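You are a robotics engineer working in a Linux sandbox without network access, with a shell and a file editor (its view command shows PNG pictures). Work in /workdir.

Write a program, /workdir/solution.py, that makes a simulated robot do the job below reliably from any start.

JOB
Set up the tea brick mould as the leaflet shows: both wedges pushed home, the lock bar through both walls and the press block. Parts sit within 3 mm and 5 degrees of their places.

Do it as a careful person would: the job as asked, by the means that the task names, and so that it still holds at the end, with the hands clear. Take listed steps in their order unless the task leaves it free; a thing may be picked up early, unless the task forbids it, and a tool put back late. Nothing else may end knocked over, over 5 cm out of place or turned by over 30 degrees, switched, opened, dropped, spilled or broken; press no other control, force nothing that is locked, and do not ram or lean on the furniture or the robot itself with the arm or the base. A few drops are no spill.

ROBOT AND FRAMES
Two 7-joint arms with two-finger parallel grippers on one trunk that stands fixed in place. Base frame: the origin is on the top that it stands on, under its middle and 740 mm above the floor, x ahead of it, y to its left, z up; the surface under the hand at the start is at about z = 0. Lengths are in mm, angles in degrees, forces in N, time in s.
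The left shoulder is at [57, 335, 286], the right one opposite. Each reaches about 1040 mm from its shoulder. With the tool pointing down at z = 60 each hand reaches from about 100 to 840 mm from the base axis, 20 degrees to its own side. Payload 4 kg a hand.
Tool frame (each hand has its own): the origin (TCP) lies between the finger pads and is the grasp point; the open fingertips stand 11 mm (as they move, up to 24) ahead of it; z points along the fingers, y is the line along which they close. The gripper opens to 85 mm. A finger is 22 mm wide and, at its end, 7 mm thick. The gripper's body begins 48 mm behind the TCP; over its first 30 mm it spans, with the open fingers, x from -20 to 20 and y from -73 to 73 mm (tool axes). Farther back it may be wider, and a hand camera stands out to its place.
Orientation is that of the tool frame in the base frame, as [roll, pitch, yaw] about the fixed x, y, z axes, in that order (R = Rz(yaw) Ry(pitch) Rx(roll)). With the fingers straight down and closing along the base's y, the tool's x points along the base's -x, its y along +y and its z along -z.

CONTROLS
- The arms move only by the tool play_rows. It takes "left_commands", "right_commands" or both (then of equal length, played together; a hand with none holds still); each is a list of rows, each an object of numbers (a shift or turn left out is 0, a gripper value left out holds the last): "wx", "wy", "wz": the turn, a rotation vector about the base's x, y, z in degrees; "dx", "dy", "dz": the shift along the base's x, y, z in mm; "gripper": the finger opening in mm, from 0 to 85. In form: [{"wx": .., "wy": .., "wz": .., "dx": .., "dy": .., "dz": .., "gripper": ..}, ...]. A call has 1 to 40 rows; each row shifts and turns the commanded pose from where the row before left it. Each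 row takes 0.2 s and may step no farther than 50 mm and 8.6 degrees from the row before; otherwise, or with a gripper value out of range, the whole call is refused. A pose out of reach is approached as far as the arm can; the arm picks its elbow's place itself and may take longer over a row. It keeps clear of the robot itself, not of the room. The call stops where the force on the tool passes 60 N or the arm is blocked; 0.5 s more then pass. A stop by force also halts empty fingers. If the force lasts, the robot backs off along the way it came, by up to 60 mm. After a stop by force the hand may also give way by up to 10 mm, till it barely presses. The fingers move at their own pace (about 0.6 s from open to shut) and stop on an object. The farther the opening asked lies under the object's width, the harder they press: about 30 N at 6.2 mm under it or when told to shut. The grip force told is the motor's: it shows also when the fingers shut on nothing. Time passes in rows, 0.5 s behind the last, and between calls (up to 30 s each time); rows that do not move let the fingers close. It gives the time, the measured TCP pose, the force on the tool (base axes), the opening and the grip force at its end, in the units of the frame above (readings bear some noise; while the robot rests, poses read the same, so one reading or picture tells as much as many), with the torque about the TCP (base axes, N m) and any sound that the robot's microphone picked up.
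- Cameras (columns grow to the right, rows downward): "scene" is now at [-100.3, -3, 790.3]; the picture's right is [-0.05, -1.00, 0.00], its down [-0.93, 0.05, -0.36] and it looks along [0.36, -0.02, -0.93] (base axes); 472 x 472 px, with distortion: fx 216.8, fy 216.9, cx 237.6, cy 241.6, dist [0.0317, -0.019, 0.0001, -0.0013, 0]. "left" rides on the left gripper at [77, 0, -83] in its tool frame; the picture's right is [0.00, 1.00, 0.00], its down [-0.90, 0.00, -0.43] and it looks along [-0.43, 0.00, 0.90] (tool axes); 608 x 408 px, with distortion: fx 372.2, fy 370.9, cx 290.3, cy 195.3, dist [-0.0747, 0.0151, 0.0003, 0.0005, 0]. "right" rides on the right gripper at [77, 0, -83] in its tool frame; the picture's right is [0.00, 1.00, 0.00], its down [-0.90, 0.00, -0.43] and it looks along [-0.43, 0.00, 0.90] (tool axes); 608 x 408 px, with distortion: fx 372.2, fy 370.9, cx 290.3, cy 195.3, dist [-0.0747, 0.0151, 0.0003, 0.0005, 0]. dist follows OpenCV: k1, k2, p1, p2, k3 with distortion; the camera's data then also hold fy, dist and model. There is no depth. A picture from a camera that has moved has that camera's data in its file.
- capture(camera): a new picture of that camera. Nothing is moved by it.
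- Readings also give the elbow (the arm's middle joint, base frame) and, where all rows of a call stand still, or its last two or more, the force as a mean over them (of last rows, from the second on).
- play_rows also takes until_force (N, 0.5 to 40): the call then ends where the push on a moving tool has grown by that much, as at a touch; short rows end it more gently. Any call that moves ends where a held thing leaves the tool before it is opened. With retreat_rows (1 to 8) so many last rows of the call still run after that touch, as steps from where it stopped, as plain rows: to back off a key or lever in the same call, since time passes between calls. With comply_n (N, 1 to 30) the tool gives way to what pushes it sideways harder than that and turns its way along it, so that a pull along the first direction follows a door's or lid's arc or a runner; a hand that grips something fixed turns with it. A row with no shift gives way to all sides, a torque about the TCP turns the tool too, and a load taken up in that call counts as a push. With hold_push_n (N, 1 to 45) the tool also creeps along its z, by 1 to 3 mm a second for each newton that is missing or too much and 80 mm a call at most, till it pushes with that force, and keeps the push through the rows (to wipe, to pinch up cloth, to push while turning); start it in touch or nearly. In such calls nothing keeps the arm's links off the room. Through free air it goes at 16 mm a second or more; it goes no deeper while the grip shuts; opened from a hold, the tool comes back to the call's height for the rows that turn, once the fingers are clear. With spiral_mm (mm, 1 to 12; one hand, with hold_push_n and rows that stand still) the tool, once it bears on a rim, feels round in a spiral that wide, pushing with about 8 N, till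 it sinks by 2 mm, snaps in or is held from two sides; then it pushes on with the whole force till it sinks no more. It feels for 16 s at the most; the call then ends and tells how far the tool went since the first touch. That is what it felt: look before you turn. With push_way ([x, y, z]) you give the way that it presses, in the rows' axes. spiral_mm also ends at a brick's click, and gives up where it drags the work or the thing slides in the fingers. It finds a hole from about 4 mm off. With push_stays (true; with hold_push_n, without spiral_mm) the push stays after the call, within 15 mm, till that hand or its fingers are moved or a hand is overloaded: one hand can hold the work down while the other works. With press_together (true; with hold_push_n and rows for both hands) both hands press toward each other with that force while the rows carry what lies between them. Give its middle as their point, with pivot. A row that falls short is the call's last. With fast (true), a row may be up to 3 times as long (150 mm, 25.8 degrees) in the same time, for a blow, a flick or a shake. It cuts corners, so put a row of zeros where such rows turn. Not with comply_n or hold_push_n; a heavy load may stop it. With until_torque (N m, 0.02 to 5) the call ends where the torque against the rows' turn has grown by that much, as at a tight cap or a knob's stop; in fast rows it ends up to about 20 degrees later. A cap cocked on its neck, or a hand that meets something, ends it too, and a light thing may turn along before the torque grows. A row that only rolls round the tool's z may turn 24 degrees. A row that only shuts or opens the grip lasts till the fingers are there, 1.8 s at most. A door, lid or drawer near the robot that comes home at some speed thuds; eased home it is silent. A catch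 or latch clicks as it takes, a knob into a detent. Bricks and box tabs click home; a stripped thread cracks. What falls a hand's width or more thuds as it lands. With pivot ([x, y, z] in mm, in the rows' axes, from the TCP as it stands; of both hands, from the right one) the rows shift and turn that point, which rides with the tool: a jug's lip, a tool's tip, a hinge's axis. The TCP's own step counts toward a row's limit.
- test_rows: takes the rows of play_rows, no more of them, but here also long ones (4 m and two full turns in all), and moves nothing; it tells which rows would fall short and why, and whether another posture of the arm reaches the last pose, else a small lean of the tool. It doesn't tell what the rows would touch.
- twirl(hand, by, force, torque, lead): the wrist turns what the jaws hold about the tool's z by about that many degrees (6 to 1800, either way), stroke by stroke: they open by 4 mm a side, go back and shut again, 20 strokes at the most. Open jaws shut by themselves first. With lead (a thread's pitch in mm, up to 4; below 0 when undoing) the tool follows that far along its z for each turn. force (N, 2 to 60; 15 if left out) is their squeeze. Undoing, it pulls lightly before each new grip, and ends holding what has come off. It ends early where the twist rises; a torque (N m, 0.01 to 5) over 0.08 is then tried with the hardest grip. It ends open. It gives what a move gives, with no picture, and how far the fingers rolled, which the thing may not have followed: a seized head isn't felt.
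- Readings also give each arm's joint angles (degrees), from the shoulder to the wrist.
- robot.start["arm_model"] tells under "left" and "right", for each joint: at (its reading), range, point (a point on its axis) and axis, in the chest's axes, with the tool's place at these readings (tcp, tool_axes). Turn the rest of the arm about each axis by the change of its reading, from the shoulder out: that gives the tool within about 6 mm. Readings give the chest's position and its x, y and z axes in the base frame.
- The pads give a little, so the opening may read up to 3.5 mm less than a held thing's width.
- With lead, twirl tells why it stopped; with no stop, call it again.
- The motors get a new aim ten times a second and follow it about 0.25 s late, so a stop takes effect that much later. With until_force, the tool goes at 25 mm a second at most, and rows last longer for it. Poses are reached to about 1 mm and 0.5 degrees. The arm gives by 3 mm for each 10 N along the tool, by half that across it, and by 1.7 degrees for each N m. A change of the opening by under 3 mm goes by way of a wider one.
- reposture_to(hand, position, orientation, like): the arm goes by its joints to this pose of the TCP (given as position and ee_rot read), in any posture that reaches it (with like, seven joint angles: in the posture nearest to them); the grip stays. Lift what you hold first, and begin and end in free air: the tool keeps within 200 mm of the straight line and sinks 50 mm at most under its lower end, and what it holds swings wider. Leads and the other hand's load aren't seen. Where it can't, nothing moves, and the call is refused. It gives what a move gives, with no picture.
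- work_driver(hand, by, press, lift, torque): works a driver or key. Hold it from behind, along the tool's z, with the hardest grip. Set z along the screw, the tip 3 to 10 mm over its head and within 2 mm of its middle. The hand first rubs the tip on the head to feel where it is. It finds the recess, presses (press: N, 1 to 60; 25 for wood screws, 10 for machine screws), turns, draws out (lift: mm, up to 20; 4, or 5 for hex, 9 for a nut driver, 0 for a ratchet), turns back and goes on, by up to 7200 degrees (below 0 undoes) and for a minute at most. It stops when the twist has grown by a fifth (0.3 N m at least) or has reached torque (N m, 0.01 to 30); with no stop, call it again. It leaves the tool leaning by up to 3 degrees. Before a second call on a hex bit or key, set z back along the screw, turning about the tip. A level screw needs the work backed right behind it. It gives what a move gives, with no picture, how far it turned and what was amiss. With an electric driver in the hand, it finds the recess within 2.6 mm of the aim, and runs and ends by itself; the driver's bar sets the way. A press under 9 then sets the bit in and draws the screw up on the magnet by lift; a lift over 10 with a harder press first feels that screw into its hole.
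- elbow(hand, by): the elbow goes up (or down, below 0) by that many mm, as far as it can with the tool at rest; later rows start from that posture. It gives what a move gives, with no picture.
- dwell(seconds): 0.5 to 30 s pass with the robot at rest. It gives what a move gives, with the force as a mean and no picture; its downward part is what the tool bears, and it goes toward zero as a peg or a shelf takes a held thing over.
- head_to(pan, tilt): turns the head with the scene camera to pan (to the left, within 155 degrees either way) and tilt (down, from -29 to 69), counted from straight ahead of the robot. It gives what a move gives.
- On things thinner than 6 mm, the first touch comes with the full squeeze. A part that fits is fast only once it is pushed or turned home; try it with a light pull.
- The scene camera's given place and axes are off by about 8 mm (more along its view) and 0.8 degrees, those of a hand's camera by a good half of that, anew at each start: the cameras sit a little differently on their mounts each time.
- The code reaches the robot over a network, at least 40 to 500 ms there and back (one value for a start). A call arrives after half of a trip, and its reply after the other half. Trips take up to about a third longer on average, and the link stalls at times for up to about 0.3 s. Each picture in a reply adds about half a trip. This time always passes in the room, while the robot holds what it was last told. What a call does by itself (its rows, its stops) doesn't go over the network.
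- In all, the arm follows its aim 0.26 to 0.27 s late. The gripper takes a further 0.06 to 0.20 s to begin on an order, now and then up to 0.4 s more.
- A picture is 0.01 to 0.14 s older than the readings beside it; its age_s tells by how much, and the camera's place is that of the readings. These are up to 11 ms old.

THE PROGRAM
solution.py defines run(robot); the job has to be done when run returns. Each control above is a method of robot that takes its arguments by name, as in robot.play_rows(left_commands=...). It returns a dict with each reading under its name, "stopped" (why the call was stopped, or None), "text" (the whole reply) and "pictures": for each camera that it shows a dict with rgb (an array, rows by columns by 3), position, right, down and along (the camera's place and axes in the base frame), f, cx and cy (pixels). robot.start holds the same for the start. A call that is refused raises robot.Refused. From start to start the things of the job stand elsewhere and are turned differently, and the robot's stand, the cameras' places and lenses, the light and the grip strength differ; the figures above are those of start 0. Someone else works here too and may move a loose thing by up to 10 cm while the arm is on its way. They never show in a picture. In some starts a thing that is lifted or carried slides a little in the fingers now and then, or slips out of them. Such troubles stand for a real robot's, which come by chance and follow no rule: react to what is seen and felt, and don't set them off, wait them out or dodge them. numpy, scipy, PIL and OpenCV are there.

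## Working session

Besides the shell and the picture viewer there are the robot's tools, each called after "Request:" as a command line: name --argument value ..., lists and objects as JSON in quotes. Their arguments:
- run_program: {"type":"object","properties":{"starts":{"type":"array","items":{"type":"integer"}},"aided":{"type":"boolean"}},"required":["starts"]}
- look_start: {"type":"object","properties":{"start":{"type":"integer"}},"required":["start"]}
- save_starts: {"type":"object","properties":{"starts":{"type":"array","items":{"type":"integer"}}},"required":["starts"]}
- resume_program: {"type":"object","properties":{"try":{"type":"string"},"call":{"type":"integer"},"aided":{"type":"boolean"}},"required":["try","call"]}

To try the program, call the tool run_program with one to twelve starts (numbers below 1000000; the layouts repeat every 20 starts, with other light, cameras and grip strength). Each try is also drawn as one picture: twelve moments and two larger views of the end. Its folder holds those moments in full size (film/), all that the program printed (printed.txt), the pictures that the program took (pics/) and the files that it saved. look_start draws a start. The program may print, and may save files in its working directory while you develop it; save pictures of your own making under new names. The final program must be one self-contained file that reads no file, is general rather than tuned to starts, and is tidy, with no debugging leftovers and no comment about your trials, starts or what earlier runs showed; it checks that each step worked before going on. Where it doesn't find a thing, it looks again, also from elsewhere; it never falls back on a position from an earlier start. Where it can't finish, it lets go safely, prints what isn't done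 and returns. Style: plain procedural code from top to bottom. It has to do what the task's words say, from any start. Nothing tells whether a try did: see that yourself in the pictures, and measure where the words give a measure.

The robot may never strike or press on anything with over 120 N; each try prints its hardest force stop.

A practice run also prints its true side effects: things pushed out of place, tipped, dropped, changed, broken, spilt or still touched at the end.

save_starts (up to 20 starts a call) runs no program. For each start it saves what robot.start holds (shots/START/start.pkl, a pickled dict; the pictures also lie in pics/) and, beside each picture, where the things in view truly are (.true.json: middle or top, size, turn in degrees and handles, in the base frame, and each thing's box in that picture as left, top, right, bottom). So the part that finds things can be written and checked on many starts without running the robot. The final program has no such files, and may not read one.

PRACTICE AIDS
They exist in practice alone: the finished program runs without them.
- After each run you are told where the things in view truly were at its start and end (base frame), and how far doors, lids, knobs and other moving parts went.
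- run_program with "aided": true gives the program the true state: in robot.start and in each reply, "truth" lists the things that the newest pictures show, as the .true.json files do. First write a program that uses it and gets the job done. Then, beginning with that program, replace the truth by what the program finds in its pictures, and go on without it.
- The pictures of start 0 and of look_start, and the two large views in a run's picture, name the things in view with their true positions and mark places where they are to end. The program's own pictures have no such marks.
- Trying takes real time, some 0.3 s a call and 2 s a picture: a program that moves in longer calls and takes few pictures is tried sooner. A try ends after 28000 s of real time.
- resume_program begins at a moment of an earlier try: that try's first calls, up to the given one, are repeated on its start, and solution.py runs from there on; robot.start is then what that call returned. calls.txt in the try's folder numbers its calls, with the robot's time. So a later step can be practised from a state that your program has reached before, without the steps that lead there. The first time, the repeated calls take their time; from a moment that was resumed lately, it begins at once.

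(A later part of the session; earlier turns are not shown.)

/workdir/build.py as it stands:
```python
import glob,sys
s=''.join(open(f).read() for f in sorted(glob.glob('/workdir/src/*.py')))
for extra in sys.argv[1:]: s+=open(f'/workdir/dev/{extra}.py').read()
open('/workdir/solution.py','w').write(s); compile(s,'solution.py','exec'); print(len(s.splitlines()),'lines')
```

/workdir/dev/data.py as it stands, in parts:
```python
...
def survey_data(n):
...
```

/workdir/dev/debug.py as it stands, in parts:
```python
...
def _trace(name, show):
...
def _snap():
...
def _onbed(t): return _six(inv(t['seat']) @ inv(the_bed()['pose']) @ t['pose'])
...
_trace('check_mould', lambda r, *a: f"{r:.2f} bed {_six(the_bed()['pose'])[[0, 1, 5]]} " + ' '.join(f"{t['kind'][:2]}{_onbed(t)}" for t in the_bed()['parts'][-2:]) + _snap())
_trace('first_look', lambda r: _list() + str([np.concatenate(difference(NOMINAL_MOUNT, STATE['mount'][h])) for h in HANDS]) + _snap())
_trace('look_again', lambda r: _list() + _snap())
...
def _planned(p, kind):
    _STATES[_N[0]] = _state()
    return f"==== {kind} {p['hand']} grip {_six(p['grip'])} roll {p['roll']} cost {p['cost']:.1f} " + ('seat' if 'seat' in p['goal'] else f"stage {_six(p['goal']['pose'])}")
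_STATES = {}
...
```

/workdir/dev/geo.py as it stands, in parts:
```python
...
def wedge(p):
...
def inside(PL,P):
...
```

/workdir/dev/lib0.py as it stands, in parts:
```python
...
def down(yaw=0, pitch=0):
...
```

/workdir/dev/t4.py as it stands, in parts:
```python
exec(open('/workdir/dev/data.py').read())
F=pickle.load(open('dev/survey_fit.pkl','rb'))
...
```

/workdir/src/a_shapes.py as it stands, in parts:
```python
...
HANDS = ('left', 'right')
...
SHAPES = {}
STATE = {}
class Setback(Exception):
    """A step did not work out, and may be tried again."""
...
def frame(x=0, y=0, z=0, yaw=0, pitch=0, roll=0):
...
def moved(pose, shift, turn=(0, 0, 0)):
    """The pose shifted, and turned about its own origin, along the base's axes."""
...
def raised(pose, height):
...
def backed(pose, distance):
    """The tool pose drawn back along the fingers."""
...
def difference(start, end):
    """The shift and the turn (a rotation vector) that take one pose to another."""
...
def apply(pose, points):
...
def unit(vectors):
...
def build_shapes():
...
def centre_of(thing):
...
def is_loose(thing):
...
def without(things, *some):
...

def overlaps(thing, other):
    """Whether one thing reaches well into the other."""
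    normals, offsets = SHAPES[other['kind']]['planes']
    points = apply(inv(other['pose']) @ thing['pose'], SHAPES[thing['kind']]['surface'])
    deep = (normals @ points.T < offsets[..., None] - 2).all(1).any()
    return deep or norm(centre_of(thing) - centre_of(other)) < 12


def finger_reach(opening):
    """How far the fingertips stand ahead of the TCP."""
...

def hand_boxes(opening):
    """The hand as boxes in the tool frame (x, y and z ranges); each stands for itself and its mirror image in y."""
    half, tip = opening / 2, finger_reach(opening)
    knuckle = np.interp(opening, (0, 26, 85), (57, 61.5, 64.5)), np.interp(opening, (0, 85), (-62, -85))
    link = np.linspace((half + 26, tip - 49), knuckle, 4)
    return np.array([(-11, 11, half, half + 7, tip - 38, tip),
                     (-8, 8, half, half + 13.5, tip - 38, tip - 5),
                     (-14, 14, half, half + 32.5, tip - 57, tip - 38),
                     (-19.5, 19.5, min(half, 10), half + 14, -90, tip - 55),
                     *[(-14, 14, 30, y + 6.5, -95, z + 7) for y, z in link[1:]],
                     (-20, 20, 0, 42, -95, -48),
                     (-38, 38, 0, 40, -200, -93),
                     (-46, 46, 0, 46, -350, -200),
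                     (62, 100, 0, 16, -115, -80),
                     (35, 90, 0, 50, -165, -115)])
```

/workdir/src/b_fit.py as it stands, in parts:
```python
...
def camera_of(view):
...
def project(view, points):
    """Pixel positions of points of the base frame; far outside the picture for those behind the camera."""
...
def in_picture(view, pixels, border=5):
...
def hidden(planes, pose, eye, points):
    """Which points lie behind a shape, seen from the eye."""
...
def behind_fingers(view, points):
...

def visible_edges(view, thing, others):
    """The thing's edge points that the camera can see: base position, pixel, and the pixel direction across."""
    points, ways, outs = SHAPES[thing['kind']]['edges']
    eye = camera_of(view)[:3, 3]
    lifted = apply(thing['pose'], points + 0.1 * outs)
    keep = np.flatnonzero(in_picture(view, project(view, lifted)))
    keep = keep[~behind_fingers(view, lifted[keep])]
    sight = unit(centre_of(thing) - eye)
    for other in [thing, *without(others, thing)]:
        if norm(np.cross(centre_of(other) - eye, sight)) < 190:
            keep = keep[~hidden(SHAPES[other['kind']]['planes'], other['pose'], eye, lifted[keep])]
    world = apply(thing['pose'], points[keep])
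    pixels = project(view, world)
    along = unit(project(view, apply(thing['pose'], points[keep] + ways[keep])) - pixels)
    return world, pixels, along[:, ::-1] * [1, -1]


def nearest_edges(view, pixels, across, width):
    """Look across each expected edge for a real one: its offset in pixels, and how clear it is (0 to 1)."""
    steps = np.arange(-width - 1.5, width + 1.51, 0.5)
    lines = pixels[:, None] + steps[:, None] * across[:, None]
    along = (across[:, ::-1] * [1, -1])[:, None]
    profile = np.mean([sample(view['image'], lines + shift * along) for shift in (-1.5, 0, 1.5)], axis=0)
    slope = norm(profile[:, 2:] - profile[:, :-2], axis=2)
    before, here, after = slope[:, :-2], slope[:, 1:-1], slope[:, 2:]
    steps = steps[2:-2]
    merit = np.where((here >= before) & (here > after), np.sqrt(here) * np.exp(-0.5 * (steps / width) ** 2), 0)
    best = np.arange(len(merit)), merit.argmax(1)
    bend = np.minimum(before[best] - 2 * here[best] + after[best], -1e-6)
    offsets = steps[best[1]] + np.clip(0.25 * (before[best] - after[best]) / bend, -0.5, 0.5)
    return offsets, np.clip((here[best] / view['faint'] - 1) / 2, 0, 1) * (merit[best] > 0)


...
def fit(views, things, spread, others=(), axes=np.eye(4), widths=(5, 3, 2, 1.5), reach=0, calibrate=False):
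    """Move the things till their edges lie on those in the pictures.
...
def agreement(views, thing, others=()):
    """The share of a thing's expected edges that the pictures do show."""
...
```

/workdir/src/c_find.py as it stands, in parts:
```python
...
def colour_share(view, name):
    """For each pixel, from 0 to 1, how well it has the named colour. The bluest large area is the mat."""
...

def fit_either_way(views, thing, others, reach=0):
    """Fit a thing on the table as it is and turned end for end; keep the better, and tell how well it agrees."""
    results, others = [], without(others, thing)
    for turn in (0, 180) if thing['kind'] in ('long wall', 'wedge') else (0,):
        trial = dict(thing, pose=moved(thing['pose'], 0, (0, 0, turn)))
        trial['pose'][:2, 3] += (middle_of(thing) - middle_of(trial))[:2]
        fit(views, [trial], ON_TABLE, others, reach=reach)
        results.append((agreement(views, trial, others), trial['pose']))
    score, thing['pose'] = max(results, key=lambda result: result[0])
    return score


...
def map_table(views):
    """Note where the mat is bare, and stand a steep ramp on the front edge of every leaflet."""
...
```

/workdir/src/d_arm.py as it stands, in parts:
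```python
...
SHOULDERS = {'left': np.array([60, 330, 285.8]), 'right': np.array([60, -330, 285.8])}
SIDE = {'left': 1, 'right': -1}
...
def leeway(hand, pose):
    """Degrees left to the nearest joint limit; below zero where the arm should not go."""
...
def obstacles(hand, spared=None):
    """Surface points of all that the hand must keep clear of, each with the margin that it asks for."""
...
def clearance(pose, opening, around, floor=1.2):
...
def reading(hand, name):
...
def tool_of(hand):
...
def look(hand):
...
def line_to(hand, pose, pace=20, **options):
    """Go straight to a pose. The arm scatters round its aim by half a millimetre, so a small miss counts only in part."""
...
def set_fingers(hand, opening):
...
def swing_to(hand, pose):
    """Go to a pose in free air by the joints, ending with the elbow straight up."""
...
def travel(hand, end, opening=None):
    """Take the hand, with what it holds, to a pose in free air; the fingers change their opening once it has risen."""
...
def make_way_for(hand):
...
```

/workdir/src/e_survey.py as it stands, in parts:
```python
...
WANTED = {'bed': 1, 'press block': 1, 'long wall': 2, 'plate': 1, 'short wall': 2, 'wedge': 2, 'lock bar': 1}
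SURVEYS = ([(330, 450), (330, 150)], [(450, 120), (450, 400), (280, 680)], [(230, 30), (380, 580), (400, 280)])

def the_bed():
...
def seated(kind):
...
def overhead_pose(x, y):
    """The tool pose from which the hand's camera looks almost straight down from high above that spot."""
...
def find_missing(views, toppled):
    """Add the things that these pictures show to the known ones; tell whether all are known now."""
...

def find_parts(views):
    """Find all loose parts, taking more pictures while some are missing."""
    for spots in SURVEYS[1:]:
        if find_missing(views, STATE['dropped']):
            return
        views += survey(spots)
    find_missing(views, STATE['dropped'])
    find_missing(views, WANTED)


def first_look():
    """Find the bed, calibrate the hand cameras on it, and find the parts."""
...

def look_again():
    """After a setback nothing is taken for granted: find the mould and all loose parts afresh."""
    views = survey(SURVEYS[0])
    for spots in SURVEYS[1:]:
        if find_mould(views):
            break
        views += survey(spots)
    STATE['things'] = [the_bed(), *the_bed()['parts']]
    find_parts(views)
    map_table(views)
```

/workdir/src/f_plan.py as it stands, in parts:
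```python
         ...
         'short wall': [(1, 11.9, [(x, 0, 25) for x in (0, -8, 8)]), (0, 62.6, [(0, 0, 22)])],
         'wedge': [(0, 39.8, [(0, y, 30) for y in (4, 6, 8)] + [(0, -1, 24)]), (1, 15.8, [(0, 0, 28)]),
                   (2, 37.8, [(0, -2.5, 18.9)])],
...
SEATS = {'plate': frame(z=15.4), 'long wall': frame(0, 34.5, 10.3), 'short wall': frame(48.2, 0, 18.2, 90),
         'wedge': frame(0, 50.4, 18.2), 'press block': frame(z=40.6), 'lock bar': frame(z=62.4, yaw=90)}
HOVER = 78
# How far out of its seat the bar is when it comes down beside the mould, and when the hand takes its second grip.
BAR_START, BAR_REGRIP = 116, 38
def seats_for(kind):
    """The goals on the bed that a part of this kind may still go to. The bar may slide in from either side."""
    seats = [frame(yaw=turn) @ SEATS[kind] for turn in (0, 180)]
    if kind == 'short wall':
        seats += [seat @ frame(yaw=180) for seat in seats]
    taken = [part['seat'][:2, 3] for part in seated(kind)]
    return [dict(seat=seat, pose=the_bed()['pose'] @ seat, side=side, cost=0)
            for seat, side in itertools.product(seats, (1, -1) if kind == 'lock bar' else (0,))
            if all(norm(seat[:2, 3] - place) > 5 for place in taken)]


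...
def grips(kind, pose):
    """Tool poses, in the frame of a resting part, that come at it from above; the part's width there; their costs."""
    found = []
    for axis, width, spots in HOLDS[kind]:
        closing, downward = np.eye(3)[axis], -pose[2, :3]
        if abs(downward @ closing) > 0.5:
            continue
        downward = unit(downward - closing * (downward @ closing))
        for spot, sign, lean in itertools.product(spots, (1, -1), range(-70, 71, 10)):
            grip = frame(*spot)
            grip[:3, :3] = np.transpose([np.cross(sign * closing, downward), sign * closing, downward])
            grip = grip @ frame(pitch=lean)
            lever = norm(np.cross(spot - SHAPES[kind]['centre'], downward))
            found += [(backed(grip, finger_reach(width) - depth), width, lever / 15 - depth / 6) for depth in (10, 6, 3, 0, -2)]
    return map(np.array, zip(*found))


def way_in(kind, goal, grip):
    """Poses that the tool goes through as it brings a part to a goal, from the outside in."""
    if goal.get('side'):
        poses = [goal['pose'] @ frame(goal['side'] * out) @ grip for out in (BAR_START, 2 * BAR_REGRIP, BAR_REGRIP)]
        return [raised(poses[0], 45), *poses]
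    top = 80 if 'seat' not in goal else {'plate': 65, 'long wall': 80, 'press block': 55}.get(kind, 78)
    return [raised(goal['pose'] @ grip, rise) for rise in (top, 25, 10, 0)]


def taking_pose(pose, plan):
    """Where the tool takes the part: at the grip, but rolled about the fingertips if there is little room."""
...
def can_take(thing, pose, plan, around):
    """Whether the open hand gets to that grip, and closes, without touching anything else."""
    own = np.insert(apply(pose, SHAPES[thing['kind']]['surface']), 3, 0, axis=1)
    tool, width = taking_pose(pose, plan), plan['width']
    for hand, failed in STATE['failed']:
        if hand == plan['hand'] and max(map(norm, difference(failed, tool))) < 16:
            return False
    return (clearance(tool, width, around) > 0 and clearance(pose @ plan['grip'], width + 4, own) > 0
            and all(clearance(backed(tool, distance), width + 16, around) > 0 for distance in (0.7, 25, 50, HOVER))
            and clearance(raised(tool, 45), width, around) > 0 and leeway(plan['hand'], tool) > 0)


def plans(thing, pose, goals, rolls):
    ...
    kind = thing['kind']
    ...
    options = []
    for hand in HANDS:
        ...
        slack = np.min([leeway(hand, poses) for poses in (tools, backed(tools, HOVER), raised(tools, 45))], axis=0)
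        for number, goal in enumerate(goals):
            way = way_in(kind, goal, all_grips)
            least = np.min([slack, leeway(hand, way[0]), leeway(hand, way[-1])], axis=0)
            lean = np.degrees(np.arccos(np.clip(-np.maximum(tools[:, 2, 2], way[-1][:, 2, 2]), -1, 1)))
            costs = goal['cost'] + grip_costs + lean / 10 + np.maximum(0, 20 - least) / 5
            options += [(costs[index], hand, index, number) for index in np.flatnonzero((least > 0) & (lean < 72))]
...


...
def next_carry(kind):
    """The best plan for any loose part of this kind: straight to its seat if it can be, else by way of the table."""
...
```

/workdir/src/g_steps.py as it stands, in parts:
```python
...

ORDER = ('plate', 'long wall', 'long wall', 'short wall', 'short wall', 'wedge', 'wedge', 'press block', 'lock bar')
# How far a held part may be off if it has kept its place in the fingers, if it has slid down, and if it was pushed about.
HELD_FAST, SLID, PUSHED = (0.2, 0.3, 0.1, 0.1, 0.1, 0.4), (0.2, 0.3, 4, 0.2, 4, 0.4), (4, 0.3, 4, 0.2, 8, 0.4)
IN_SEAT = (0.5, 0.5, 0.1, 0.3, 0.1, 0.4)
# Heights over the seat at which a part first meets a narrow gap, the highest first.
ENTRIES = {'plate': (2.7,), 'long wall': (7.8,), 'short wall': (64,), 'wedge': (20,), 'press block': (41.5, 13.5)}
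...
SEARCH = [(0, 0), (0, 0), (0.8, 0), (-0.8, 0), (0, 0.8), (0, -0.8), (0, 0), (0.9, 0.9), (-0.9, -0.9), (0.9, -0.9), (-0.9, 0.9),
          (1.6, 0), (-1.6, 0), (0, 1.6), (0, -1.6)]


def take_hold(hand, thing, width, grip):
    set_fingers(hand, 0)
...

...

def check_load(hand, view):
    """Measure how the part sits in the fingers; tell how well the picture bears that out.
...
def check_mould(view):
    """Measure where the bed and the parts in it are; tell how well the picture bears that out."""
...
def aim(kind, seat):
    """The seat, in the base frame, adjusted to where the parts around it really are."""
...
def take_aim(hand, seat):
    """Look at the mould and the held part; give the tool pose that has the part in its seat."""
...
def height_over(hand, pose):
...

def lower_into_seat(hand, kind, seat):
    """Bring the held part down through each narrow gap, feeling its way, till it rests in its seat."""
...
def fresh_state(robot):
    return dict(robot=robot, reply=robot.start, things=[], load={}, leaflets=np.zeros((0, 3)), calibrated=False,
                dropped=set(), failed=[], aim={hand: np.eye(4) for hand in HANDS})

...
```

View /tmp/a.png

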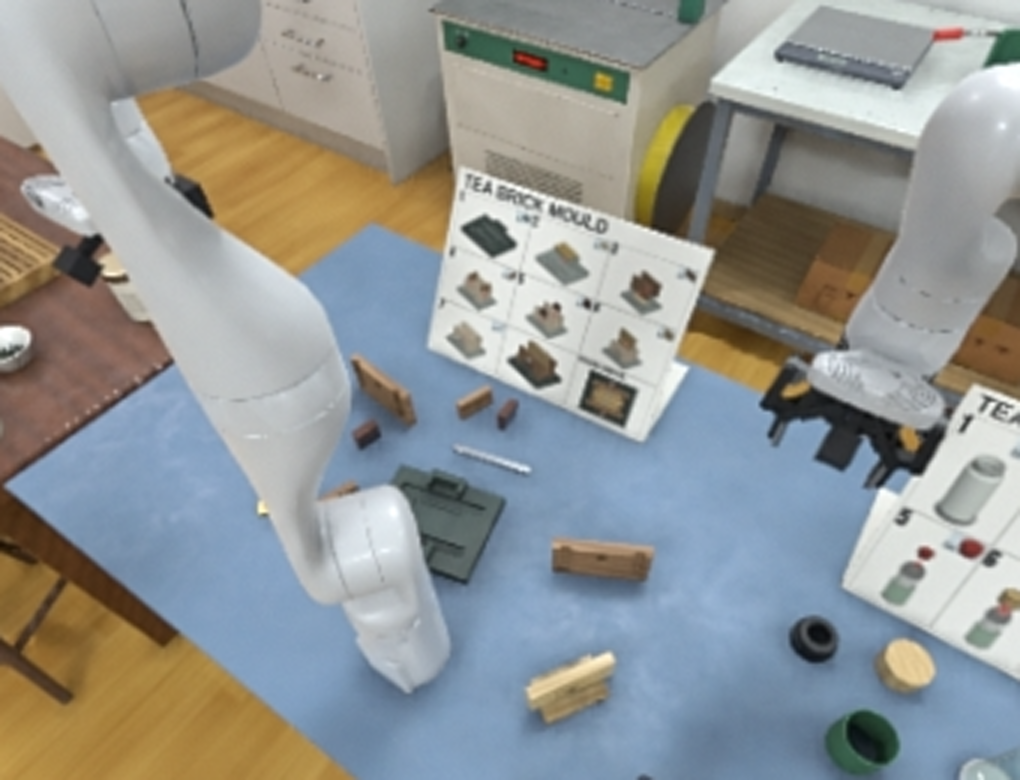

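```bash
cd /workdir && export OMP_NUM_THREADS=1 OPENBLAS_NUM_THREADS=1; cp -r src dev/src_v2; python - <<'EOF'
import re
def sub(p, pairs):
    s=open(p).read()
    for a,b in pairs:
        assert s.count(a)==1, (p,a,s.count(a))
        s=s.replace(a,b)
    open(p,'w').write(s)
def between(p,a,b,new):
    s=open(p).read(); i=s.index(a); j=s.index(b,i) if b else len(s)
    open(p,'w').write(s[:i]+new+s[j:])

sub('src/a_shapes.py',[('''def overlaps(thing, other):
    """Whether one thing reaches well into the other."""
    normals, offsets = SHAPES[other['kind']]['planes']
    points = apply(inv(other['pose']) @ thing['pose'], SHAPES[thing['kind']]['surface'])
    deep = (normals @ points.T < offsets[..., None] - 2).all(1).any()
    return deep or norm(centre_of(thing) - centre_of(other)) < 12
''','''def inside(kind, points, depth=0):
    """Which points, given in a part's own frame, lie at least that deep in it."""
    normals, offsets = SHAPES[kind]['planes']
    return (normals @ points.T < offsets[..., None] - depth).all(1).any(0)


def overlaps(thing, other):
    """Whether one thing reaches well into the other."""
    points = apply(inv(other['pose']) @ thing['pose'], SHAPES[thing['kind']]['surface'])
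    return inside(other['kind'], points, 2).any() or norm(centre_of(thing) - centre_of(other)) < 12
'''),
('''def hand_boxes(opening):''','''def pad_points(opening):
    """A point for each square millimetre of the finger pads, midway between them, in the tool frame."""
    return np.stack(np.meshgrid(np.arange(-10.5, 11), [0], finger_reach(opening) - np.arange(0.5, 30)), -1).reshape(-1, 3)


def hand_boxes(opening):''')])

between('src/b_fit.py','def visible_edges','def nearest_edges','''def in_sight(view, thing, others, points):
    """The indices of those points on a thing that the camera can see."""
    eye = camera_of(view)[:3, 3]
    keep = np.flatnonzero(in_picture(view, project(view, points)))
    keep = keep[~behind_fingers(view, points[keep])]
    sight = unit(centre_of(thing) - eye)
    for other in [thing, *without(others, thing)]:
        if norm(np.cross(centre_of(other) - eye, sight)) < 190:
            keep = keep[~hidden(SHAPES[other['kind']]['planes'], other['pose'], eye, points[keep])]
    return keep


def visible_edges(view, thing, others):
    """The thing's edge points that the camera can see: base position, pixel, and the pixel direction across."""
    points, ways, outs = SHAPES[thing['kind']]['edges']
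    keep = in_sight(view, thing, others, apply(thing['pose'], points + 0.1 * outs))
    world = apply(thing['pose'], points[keep])
    pixels = project(view, world)
    along = unit(project(view, apply(thing['pose'], points[keep] + ways[keep])) - pixels)
    return world, pixels, along[:, ::-1] * [1, -1]


''')

sub('src/f_plan.py',[
("[(0, y, 30) for y in (4, 6, 8)]","[(0, y, 30) for y in (4, 6, 8, 11, 13)]"),
("'lock bar': frame(z=62.4, yaw=90)}\nHOVER = 78\n","""'lock bar': frame(z=61.8, yaw=90)}
LEANS = sorted({*range(-70, 71, 10), -25, 25})
HOVER = 78
# Where the hand has no room to go lower, it lets a wedge go this far over its seat, with the thin end in the pocket.
WEDGE_SHORT = 14
"""),
('''    return [dict(seat=seat, pose=the_bed()['pose'] @ seat, side=side, cost=0)
            for seat, side in itertools.product(seats, (1, -1) if kind == 'lock bar' else (0,))
            if all(norm(seat[:2, 3] - place) > 5 for place in taken)]
''','''    sides = (1, -1) if kind == 'lock bar' else (0,)
    shorts = (0, WEDGE_SHORT) if kind == 'wedge' else (0,)
    return [dict(seat=seat, pose=the_bed()['pose'] @ seat, side=side, short=short, cost=short / 3)
            for seat, side, short in itertools.product(seats, sides, shorts)
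            if all(norm(seat[:2, 3] - place) > 5 for place in taken)]
'''),
("range(-70, 71, 10)):\n            grip = frame(*spot)","LEANS):\n            grip = frame(*spot)"),
('''            found += [(backed(grip, finger_reach(width) - depth), width, lever / 15 - depth / 6) for depth in (10, 6, 3, 0, -2)]
''','''            for depth in (10, 6, 3, 0):
                tool = backed(grip, finger_reach(width) - depth)
                area = inside(kind, apply(tool, pad_points(width))).sum()
                if area > 60:
                    found.append((tool, width, lever / 15 - depth / 8 + 100 / area))
'''),
("for rise in (top, 25, 10, 0)]","for rise in np.maximum((top, 25, 10, 0), goal.get('short', 0))]"),
('''    for hand, failed in STATE['failed']:
        if hand == plan['hand'] and max(map(norm, difference(failed, tool))) < 16:
            return False
''',''),
('''        for number, goal in enumerate(goals):
''','''        misses = sum((norm((tools - failed) * (60, 60, 60, 1), axis=(1, 2)) < 22 for failed in STATE['failed'][hand]), 0)
        for number, goal in enumerate(goals):
'''),
("costs = goal['cost'] + grip_costs + lean / 10","costs = goal['cost'] + grip_costs + 2 * misses + lean / 10"),
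])

between('src/g_steps.py','def take_hold','def check_load','''def close_on(hand, kind, width):
    set_fingers(hand, 0)
    if not -4.5 < reading(hand, 'opening') - width < 1.5:
        raise Setback(f'the fingers did not close on the {kind}')


def let_go(hand):
    set_fingers(hand, STATE['load'].pop(hand)['width'] + 7)


def rise(hand, height):
    line_to(hand, raised(tool_of(hand), height), 5, until_force=12)


def come_down(hand, tool, kind):
    """Bring the open fingers from over a part down round it."""
    for distance in (HOVER - 15, 4, 0):
        if line_to(hand, backed(tool, distance), 5, until_force=6) and distance:
            raise Setback(f'the fingers met something on their way to the {kind}')


def pick(plan):
    """Take the part and lift it. Returns False, with the hand still open, if it lies otherwise than was planned for."""
    hand, thing, width = plan['hand'], plan['thing'], plan['width']
    planned = thing['pose']
    make_way_for(hand)
    travel(hand, backed(taking_pose(planned, plan), HOVER), min(width + 16, 85))
    if fit_either_way([look(hand)], thing, STATE['things'], reach=24) < 0.5:
        raise Setback(f"the {thing['kind']} is not where it was")
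    if max(map(norm, difference(planned, thing['pose']))) > 5:
        return False
    tool = taking_pose(thing['pose'], plan)
    come_down(hand, tool, thing['kind'])
    close_on(hand, thing['kind'], width)
    shift, turn = difference(np.eye(4), inv(tool) @ tool_of(hand))
    in_hand = inv(plan['grip'] @ frame(shift[0], 0, shift[2], pitch=turn[1]))
    STATE['load'][hand] = dict(thing=thing, width=width, in_hand=in_hand, gripped=in_hand, origin=thing['pose'])
    rise(hand, 45)
    return True


''')
between('src/g_steps.py','def lower_into_seat',None,'''def lower_into_seat(hand, kind, goal):
    """Bring the held part down through each narrow gap, feeling its way, till it rests in its seat."""
    home = take_aim(hand, goal['seat'])
    outward = goal['pose'][:3, 1] * (kind == 'wedge')
    line_to(hand, moved(raised(home, height_over(hand, home) - 3), 2.5 * outward), 4, until_force=5)
    for entry in ENTRIES[kind]:
        line_to(hand, moved(raised(home, entry + 4), 2.5 * outward), 4, until_force=5)
        for offset in SEARCH:
            home = moved(take_aim(hand, goal['seat']), the_bed()['pose'][:3, :2] @ offset + 1.2 * outward)
            line_to(hand, raised(home, entry + 2), 1, until_force=4)
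            line_to(hand, raised(home, entry - 5), 1, until_force=4)
            if height_over(hand, home) < max(entry - 2.5, 1.3):
                break
            rise(hand, 4)
        else:
            raise Setback(f'the {kind} does not go in')
    if goal['short']:
        return
    home = moved(home, -1.2 * outward)
    if height_over(hand, home) > 5:
        line_to(hand, raised(home, 3), 4, until_force=8)
    line_to(hand, raised(home, -5), 1, until_force=6)
    if height_over(hand, home) > (8 if kind == 'wedge' else 2.5):
        raise Setback(f'the {kind} does not come down to its seat')


def push_home(hand, wedge):
    """Press on top of a wedge with the shut fingertips, and feel that it has gone all the way down."""
    seat, around = aim('wedge', wedge['seat']), obstacles(hand, wedge)
    tool = inv(seat) @ tool_of(hand)
    tool[:3, 3] = -finger_reach(0) * tool[:3, 2]
    for offset in range(5, 18):
        pads = apply(tool, pad_points(0)) + (0, offset, 0)
        height = 38.3 - pads[abs(pads[:, 1]) < 8, 2].min(initial=50)
        home = seat @ moved(tool, (0, offset, height))
        if clearance(raised(home, -1), 0, around) > 0.3:
            break
    line_to(hand, raised(home, height_over(hand, home)))
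    set_fingers(hand, 0)
    line_to(hand, raised(home, WEDGE_SHORT + 4), 5, until_force=5)
    line_to(hand, raised(home, -14), 2, until_force=28)
    line_to(hand, raised(home, 4), 3)
    line_to(hand, raised(home, -4), 1, until_force=4)
    if abs(height_over(hand, home)) > 2.5:
        raise Setback('the wedge does not go home')
    rise(hand, 60)


def thread_bar(hand, goal):
    """Slide the held bar through the near wall and the block, the hand giving way to the holes."""
    home = take_aim(hand, goal['seat'])
    outward = aim('lock bar', goal['seat'])[:3, 0] * goal['side']
    across = np.transpose([np.cross(outward, (0, 0, 1)), (0, 0, 1)])
    for offset in BAR_SEARCH:
        line_to(hand, moved(home, BAR_START * outward + across @ offset), 4, until_force=5)
        line_to(hand, moved(home, BAR_REGRIP * outward + across @ offset), 3, until_force=6, comply_n=1)
        out = difference(home, tool_of(hand))[0] @ outward
        if out < BAR_REGRIP + 6:
            return
        line_to(hand, moved(tool_of(hand), (BAR_START - out) * outward), 4, comply_n=1)
    raise Setback('the lock bar does not go in')


def centre_bar(plan):
    """Take the threaded bar by its end and push it on, till it stands out equally from both walls."""
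    hand, goal, bar = plan['hand'], plan['goal'], seated('lock bar')[0]
    make_way_for(hand)
    for _ in range(5):
        seat = aim('lock bar', goal['seat'])
        home = seat @ frame(goal['side'] * BAR_REGRIP) @ plan['grip']
        rest = seat[:3, 0] * (seat[:3, 0] @ difference(seat, bar['pose'])[0])
        travel(hand, backed(moved(home, rest), HOVER), plan['width'] + 8)
        view = look(hand)
        if check_mould(view) < 0.4 or check_seat([view], bar) < 0.45:
            raise Setback('the lock bar is not to be seen in the mould')
        seat = aim('lock bar', goal['seat'])
        home = seat @ frame(goal['side'] * BAR_REGRIP) @ plan['grip']
        rest = seat[:3, 0] * (seat[:3, 0] @ difference(seat, bar['pose'])[0])
        if norm(rest) < 1.5:
            return
        come_down(hand, moved(home, rest), 'lock bar')
        close_on(hand, 'lock bar', plan['width'])
        start = tool_of(hand)
        line_to(hand, moved(start, -rest), 3, until_force=8, comply_n=1)
        bar['pose'] = moved(bar['pose'], seat[:3, 0] * (seat[:3, 0] @ difference(start, tool_of(hand))[0]))
        set_fingers(hand, plan['width'] + 8)
        line_to(hand, backed(tool_of(hand), HOVER), 5, until_force=12)
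    raise Setback('the lock bar does not go through')


def set_down(hand, pose):
    """Stand the held part on the table at that pose, and leave it there."""
    load = STATE['load'][hand]
    travel(hand, raised(pose, 80) @ inv(load['in_hand']))
    check_load(hand, look(hand))
    tool = pose @ inv(load['in_hand'])
    if not line_to(hand, raised(tool, 5), 5, until_force=4):
        line_to(hand, raised(tool, -6), 1, until_force=3)
    let_go(hand)
    load['thing']['pose'] = pose
    rise(hand, 70)


def carry(plan):
    """Take the part just picked to its goal. Tell whether it is seated now."""
    hand, thing, goal = plan['hand'], plan['thing'], plan['goal']
    if 'seat' not in goal:
        set_down(hand, goal['pose'])
        return False
    travel(hand, way_in(thing['kind'], goal, plan['grip'])[0])
    if thing['kind'] == 'lock bar':
        thread_bar(hand, goal)
    else:
        lower_into_seat(hand, thing['kind'], goal)
    let_go(hand)
    rise(hand, 60)
    thing['seat'] = goal['seat']
    if thing['kind'] == 'wedge':
        push_home(hand, thing)
    if thing['kind'] != 'lock bar':
        thing['pose'] = aim(thing['kind'], goal['seat'])
        view = look(hand)
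        if check_mould(view) < 0.4 or check_seat([view], thing) < 0.45:
            raise Setback(f"the {thing['kind']} is not to be seen in its seat")
    the_bed()['parts'].append(thing)
    return True


def seat_part(kind):
    for _ in range(10):
        plan = STATE['plan'] = next_carry(kind)
        failed = STATE['failed'][plan['hand']]
        failed.append(plan['thing']['pose'] @ plan['grip'])
        done = pick(plan) and carry(plan)
        failed.pop()
        if done:
            return
    raise Setback(f'the {kind} does not get to its seat')


# ---------------------------------------------------------------- the job

MOST_ATTEMPTS = 4


def start_high():
    for hand in HANDS:
        line_to(hand, raised(tool_of(hand), 400 - tool_of(hand)[2, 3]), 40)
    for hand in HANDS:
        swing_to(hand, overhead_pose(330, 450 * SIDE[hand]))


def free_hands():
    """Put back whatever a hand still holds, and lift both hands clear."""
    for hand in HANDS:
        load = STATE['load'].get(hand)
        if load:
            STATE['dropped'].add(load['thing']['kind'])
            rise(hand, max(0, 100 - load['thing']['pose'][2, 3]))
            set_down(hand, load['origin'])
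        elif tool_of(hand)[2, 3] < 150:
            set_fingers(hand, reading(hand, 'opening') + 7)
            rise(hand, 70)


def lower_loads():
    """Lower whatever could not be put back till it rests on something, and let go of it there."""
    for hand in list(STATE['load']):
        line_to(hand, raised(tool_of(hand), -tool_of(hand)[2, 3]), 5, until_force=4)
        let_go(hand)
        rise(hand, 70)


def park_hands():
    for hand in HANDS:
        make_way_for(hand)


def parts_done():
    return len(the_bed()['parts']) if STATE['things'] else 0


def build_mould():
    free_hands()
    if STATE['calibrated']:
        look_again()
    else:
        first_look()
    for kind in ORDER[parts_done():]:
        seat_part(kind)
    centre_bar(STATE['plan'])


def worked(step):
    try:
        step()
    except Setback as setback:
        print('Setback:', setback)
        return False
    return True


def fresh_state(robot):
    return dict(robot=robot, reply=robot.start, things=[], load={}, leaflets=np.zeros((0, 3)), calibrated=False,
                dropped=set(), failed={hand: [] for hand in HANDS}, aim={hand: np.eye(4) for hand in HANDS})


def run(robot):
    build_shapes()
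    STATE.update(fresh_state(robot))
    worked(start_high)
    setbacks = []
    while not worked(build_mould):
        setbacks.append(parts_done())
        if setbacks.count(parts_done()) == MOST_ATTEMPTS:
            print('Not done:', ', '.join(ORDER[parts_done():]) or 'centring the lock bar')
            break
    else:
        print('The mould is set up.')
    for step in (free_hands, lower_loads, park_hands):
        worked(step)
''')
sub('src/g_steps.py',[("""          (1.6, 0), (-1.6, 0), (0, 1.6), (0, -1.6)]
""","""          (1.6, 0), (-1.6, 0), (0, 1.6), (0, -1.6)]
BAR_SEARCH = [(0, 0), (0, 3), (0, -3), (0, 6), (3, 0), (-3, 0), (0, -6), (0, 9)]
"""),
("IN_SEAT = (0.5, 0.5, 0.1, 0.3, 0.1, 0.4)\n",""),
])
sub('src/e_survey.py',[("SURVEYS = (","""ORDER = ('plate', 'long wall', 'long wall', 'short wall', 'short wall', 'wedge', 'wedge', 'press block', 'lock bar')
IN_SEAT = (0.5, 0.5, 0.1, 0.3, 0.1, 0.4)
SURVEYS = ("""),
('''def look_again():''','''def check_seat(views, part):
    """Measure a part that should be in its seat, or the bar along its holes; tell how well the pictures bear that out."""
    slides = part['kind'] == 'lock bar'
    fit(views, [part], (5, 0.5, 0.1, 0.1, 0.1, 0.4) if slides else IN_SEAT, STATE['things'], axes=part['pose'], widths=(4, 2, 1.5))
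    return agreement(views, part, STATE['things']) * min(1, own_colour(views, part, STATE['things']) / 0.3)


def find_in_seat(views, kind):
    """Add the part that is next in turn to the mould, if it has come to rest in its seat after all."""
    outs = range(-64, 65, 4) if kind == 'lock bar' else (0,)
    trials = [dict(kind=kind, seat=goal['seat'], pose=goal['pose'] @ frame(out)) for goal in seats_for(kind)[:4] for out in outs]
    scores = [check_seat(views, trial) for trial in trials]
    if max(scores) > 0.6:
        part = trials[np.argmax(scores)]
        the_bed()['parts'].append(part)
        STATE['things'].append(part)


def look_again():'''),
("""    find_parts(views)
    map_table(views)
""","""    if not find_missing(views, STATE['dropped']):
        for kind in ORDER[len(the_bed()['parts']):][:1]:
            find_in_seat(views, kind)
        find_parts(views)
    map_table(views)
"""),
])
sub('src/g_steps.py',[("ORDER = ('plate', 'long wall', 'long wall', 'short wall', 'short wall', 'wedge', 'wedge', 'press block', 'lock bar')\n","")])
sub('src/c_find.py',[("def fit_either_way",'''def own_colour(views, thing, others):
    """The share of a thing's visible surface that has its own colour, in its best picture."""
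    points, best = apply(thing['pose'], SHAPES[thing['kind']]['surface']), 0
    for view in views:
        lifted = points + 0.5 * unit(camera_of(view)[:3, 3] - points)
        u, v = np.round(project(view, lifted[in_sight(view, thing, others, lifted)])).astype(int).T
        best = max(best, colour_share(view, thing['kind'])[v, u].sum() / (len(u) + 3))
    return best


def fit_either_way''')])
sub('dev/data.py',[("failed=[]","failed={h:[] for h in HANDS}")])
sub('dev/debug.py',[("_trace('first_look'","""_trace('check_seat', lambda r, v, t: len(v) == 1 and f"{t['kind']} {r:.2f} colour {own_colour(v, t, STATE['things']):.2f} {_onbed(t)}" + _snap())
_trace('find_in_seat', lambda r, v, k: f"{k} parts {parts_done()}")
_trace('centre_bar', lambda r, p: 'done')
_trace('first_look'"""),
("('seat' if 'seat' in p['goal'] else","(f\"seat {p['goal']['short']}\" if 'seat' in p['goal'] else")])
EOF
python build.py debug; (timeout 560 python dev/t4.py 3 0 1 2 4 5 6 7 8 9 > /tmp/t4a.txt &  timeout 560 python dev/t4.py 10 11 12 13 14 15 16 17 18 19 > /tmp/t4b.txt; wait); cat /tmp/t4a.txt /tmp/t4b.txt | sed 's/h[0-9]*\/[0-9]//g'
```

```text
1518 lines
3 344  pl:l6t30 lo:r1t25 lo:l5t30 sh:l3t20 sh:l4t20 we:l2t10 we:NONE pr:r1t20 lo:l3t10
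0 30  pl:r0t0 lo:r-1t0 lo:r-1t0 sh:l-1t0 sh:r1t10R-5 we:r-0t0 we:l0t10>r-0t0 pr:l-0t0 lo:r2t0
1 11  pl:r0t0 lo:l-1t0 lo:l-1t0 sh:l-1t0 sh:r-1t0 we:l-0t0 we:r-0t0 pr:l-1t0 lo:l2t0
2 16  pl:r0t0 lo:r-1t0 lo:l-1t0 sh:l-1t0 sh:r4t25 we:l-0t0 we:l-0t0R-5 pr:l-1t0 lo:l2t0
4 22  pl:r0t0 lo:l-1t0 lo:l-1t0 sh:r-1t0 sh:l0t10>l-1t0 we:l-0t0 we:l-0t0 pr:l-1t0 lo:r2t0
5 12  pl:r0t0 lo:r-1t0 lo:l-1t0 sh:l-1t0 sh:l-1t0 we:l-0t0 we:l-0t0 pr:r1t10 lo:l2t0
6 20  pl:r0t0 lo:l-1t0 lo:l-1t0 sh:r-1t0 sh:r1t10 we:r-0t0 we:l3t25>l-0t0 pr:l-1t0 lo:l2t0
7 19  pl:r0t0 lo:l-1t0 lo:r-1t0 sh:l-1t0 sh:r-1t0 we:l-0t0 we:r-0t0 pr:l4t25 lo:r2t0
8 20  pl:r0t0 lo:l-1t0 lo:l-1t0 sh:l-1t0 sh:r-1t0 we:l-0t0 we:l0t10>l-0t0 pr:l-1t0 lo:l2t0
9 14  pl:r0t0 lo:l-1t0 lo:l-1t0 sh:r-1t0 sh:r-1t0 we:l-0t0 we:l1t0 pr:l-1t0 lo:l2t0
10 8  pl:r0t0 lo:r-1t0 lo:l1t10 sh:r-1t0 sh:l2t10 we:l-0t0 we:r-0t0 pr:l-0t10 lo:l2t0
11 12  pl:r0t0 lo:l-1t0 lo:l-1t0 sh:l-1t0 sh:r-1t0 we:l-0t0 we:l2t10 pr:l-1t0 lo:l2t0
12 12  pl:r0t0 lo:l-1t0 lo:l-1t0 sh:r-1t0 sh:r1t10 we:l-0t0 we:l0t0 pr:l-1t0 lo:l2t0
13 12  pl:r0t0 lo:l-1t0 lo:l-1t0 sh:l-1t0 sh:l-1t0 we:l-0t0 we:r-0t0 pr:l-1t0 lo:l2t0
14 9  pl:l0t0 lo:r-1t0 lo:l-1t0 sh:l-1t0 sh:l-1t0 we:r-0t0 we:r1t0 pr:l-0t10 lo:r2t0
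15 10  pl:r0t0 lo:l-1t0 lo:l-1t0 sh:r-1t0 sh:r-1t0 we:r-0t0 we:r2t20 pr:l-1t0 lo:l2t0R-10
16 8  pl:r0t0 lo:r-1t0 lo:l-1t0 sh:l-1t0 sh:l-1t0 we:l-0t0 we:r1t10 pr:l-0t10 lo:l2t0
17 17  pl:r0t0 lo:l-1t0 lo:l-1t0 sh:l-1t0 sh:l4t10 we:r-0t0 we:l0t10>l0t0 pr:l-1t0 lo:l2t0
18 9  pl:r0t0 lo:l-1t0 lo:l-1t0 sh:l-1t0 sh:r1t10 we:l-0t0 we:l2t10 pr:l4t40 lo:r2t0
19 12  pl:r1t10 lo:l-1t0 lo:l-1t0 sh:l-0t0 sh:l1t10 we:r-0t0 we:r2t0 pr:l-1t0 lo:l2t0
```

```bash
cd /workdir && export OMP_NUM_THREADS=1 OPENBLAS_NUM_THREADS=1; cat > /tmp/l.py <<'EOF'
exec(open('/workdir/dev/data.py').read())
F=pickle.load(open('dev/survey_fit.pkl','rb'))
views,_,t=survey_data(3); STATE['mount'],things=F[3]
map_table(views); STATE['things']=things; things[0]['parts']=[]
for kind in ORDER[:5]:
    x=[x for x in things if x['kind']==kind and is_loose(x)][0]; g=seats_for(kind)[0]; x.update(pose=g['pose'],seat=g['seat']); things[0]['parts'].append(x)
w=[x for x in things if x['kind']=='wedge'][0]
G,W,C=grips('wedge',np.eye(4)); around=obstacles('left',w)
goal=[g for g in seats_for('wedge') if g['short'] and norm(g['pose'][:2,3]-SHOULDERS['left'][:2])<150][0]
for g,wd,c in zip(G,W,C):
    if wd<39: continue
    way=way_in('wedge',goal,g); tip=apply(g,np.array([0,0,finger_reach(wd)]))
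    lw=min(leeway('left',way[0]),leeway('left',way[-1])); cl=[clearance(t,wd+7,around) for t in way]
    if lw>-4 and min(cl)>-4 and abs(g[1,2])<0.6: print(tip,round(np.degrees(np.arcsin(g[1,2]))),'cam out' if g[1,0]>0 else 'cam in',round(lw,1),np.round(cl,1),inside('wedge',apply(g,pad_points(wd))).sum())
EOF
python /tmp/l.py | head -50
```

```text
[ 0.    9.   21.34] 30 cam in 12.3 [30.  -1.2 -1.2 -1.2] 262
[ 0.   7.  24.8] 30 cam in 13.2 [30.  -1.2 -1.2 -1.2] 228
[ 0.   5.5 27.4] 30 cam in 13.9 [30.  -1.2 -1.2 -1.2] 194
[ 0.  4. 30.] 30 cam in 14.6 [30.  -1.2 -1.2 -1.2] 153
[ 0.    8.23 20.94] 25 cam in 4.6 [30.  -1.2 -1.2 -1.2] 261
[ 0.    6.54 24.56] 25 cam in 5.6 [30.  -1.2 -1.2 -1.2] 224
[ 0.    5.27 27.28] 25 cam in 6.3 [30.  -1.2 -1.2 -1.2] 189
[ 0.  4. 30.] 25 cam in 7.0 [30.  -1.2 -1.2 -1.2] 148
[ 0.    7.42 20.6 ] 20 cam in -3.1 [30.  -1.2 -1.2 -1.2] 259
[ 0.    6.05 24.36] 20 cam in -2.2 [30.  -1.2 -1.2 -1.2] 219
[ 0.    5.03 27.18] 20 cam in -1.5 [30.  -1.2 -1.2 -1.2] 182
[ 0.  4. 30.] 20 cam in -0.8 [30.  -1.2 -1.2 -1.2] 141
[ 0.   11.   21.34] 30 cam in 11.6 [30.  -1.2 -1.2 -1.2] 239
[ 0.   9.  24.8] 30 cam in 12.5 [30.  -1.2 -1.2 -1.2] 214
[ 0.   7.5 27.4] 30 cam in 13.2 [30.  -1.2 -1.2 -1.2] 187
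[ 0.  6. 30.] 30 cam in 13.9 [30.  -1.2 -1.2 -1.2] 154
[ 0.   10.23 20.94] 25 cam in 4.0 [30.  -1.2 -1.2 -1.2] 237
[ 0.    8.54 24.56] 25 cam in 4.9 [30.  -1.2 -1.2 -1.2] 209
[ 0.    7.27 27.28] 25 cam in 5.6 [30.  -1.2 -1.2 -1.2] 181
[ 0.  6. 30.] 25 cam in 6.3 [30.  -1.2 -1.2 -1.2] 147
[ 0.    9.42 20.6 ] 20 cam in -3.8 [30.  -1.2 -1.2 -1.2] 230
[ 0.    8.05 24.36] 20 cam in -2.8 [30.  -1.2 -1.2 -1.2] 198
[ 0.    7.03 27.18] 20 cam in -2.2 [30.  -1.2 -1.2 -1.2] 169
[ 0.  6. 30.] 20 cam in -1.5 [30.  -1.2 -1.2 -1.2] 135
[ 0.   13.   21.34] 30 cam in 10.9 [30.  -1.2 -1.2 -1.2] 205
[ 0.  11.  24.8] 30 cam in 11.8 [30.  -1.2 -1.2 -1.2] 191
[ 0.   9.5 27.4] 30 cam in 12.5 [30.  -1.2 -1.2 -1.2] 172
[ 0.  8. 30.] 30 cam in 13.2 [30.  -1.2 -1.2 -1.2] 146
[ 0.   12.23 20.94] 25 cam in 3.3 [30.  -1.  -1.2 -1.2] 200
[ 0.   10.54 24.56] 25 cam in 4.2 [30.  -1.  -1.2 -1.2] 181
[ 0.    9.27 27.28] 25 cam in 4.9 [30.  -1.  -1.2 -1.2] 160
[ 0.  8. 30.] 25 cam in 5.6 [30.  -1.  -1.2 -1.2] 133
[ 0.   10.05 24.36] 20 cam in -3.5 [30.   0.3 -1.2 -1.2] 171
[ 0.    9.03 27.18] 20 cam in -2.8 [30.   0.3 -1.2 -1.2] 148
[ 0.  8. 30.] 20 cam in -2.1 [30.   0.3 -1.2 -1.2] 120
[ 0.   16.   21.34] 30 cam in 9.8 [30.   0.2 -1.2 -1.2] 142
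[ 0.  14.  24.8] 30 cam in 10.8 [30.   0.2 -1.2 -1.2] 141
[ 0.  12.5 27.4] 30 cam in 11.5 [30.   0.2 -1.2 -1.2] 133
[ 0. 11. 30.] 30 cam in 12.2 [30.   0.2 -1.2 -1.2] 118
[ 0.   15.23 20.94] 25 cam in 2.2 [30.   1.7 -1.2 -1.2] 138
[ 0.   13.54 24.56] 25 cam in 3.2 [30.   1.7 -1.2 -1.2] 133
[ 0.   12.27 27.28] 25 cam in 3.9 [30.   1.7 -1.2 -1.2] 123
[ 0. 11. 30.] 25 cam in 4.6 [30.   1.7 -1.2 -1.2] 107
[ 0.   12.03 27.18] 20 cam in -3.8 [30.   3.1 -0.7 -0.7] 110
[ 0. 11. 30.] 20 cam in -3.1 [30.   3.1 -0.7 -0.7] 93
[ 0.   18.   21.34] 30 cam in 9.1 [30.   2.  -1.2 -1.2] 105
[ 0.  16.  24.8] 30 cam in 10.1 [30.   2.  -1.2 -1.2] 105
[ 0.  14.5 27.4] 30 cam in 10.8 [30.   2.  -1.2 -1.2] 104
[ 0. 13. 30.] 30 cam in 11.5 [30.   2.  -1.2 -1.2] 97
[ 0.   17.23 20.94] 25 cam in 1.6 [30.   3.5 -1.1 -1.1] 98
```

```bash
cd /workdir && export OMP_NUM_THREADS=1 OPENBLAS_NUM_THREADS=1; cat > dev/ed.py <<'EOF'
def sub(p, pairs):
    s=open(p).read()
    for a,b in pairs:
        assert s.count(a)==1, (p,a,s.count(a))
        s=s.replace(a,b)
    open(p,'w').write(s)
def between(p,a,b,new):
    s=open(p).read(); i=s.index(a); j=s.index(b,i) if b else len(s)
    open(p,'w').write(s[:i]+new+s[j:])
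EOF
python - <<'EOF'
exec(open('dev/ed.py').read())
sub('src/f_plan.py',[("(4, 6, 8, 11, 13)","(4, 6, 8, 11, 14)"),
("pose=the_bed()['pose'] @ seat, side=side,","pose=the_bed()['pose'] @ seat @ frame(y=short / 12), side=side,")])
EOF
python /tmp/l.py | awk '!/-1.2/' | head; python dev/t4.py 3 | sed 's/h[0-9]*\/[0-9]//g'; python build.py debug
```

```text
[ 0. 11. 30.] 20 cam in -3.5 [30.   4.2  0.4  0.4] 93
[ 0.   18.23 20.94] 25 cam in 0.8 [30.   5.5 -0.2 -0.2] 82
[ 0.   16.54 24.56] 25 cam in 1.7 [30.   5.5  0.8  0.8] 82
[ 0.   15.27 27.28] 25 cam in 2.5 [30.   5.5  0.8  0.8] 81
[ 0. 14. 30.] 25 cam in 3.2 [30.   5.5  0.8  0.8] 76
3 19  pl:l6t30 lo:r1t25 lo:l5t30 sh:l3t20 sh:l4t20 we:l2t10 we:l12t25 pr:r1t20 lo:l3t10
1518 lines
```

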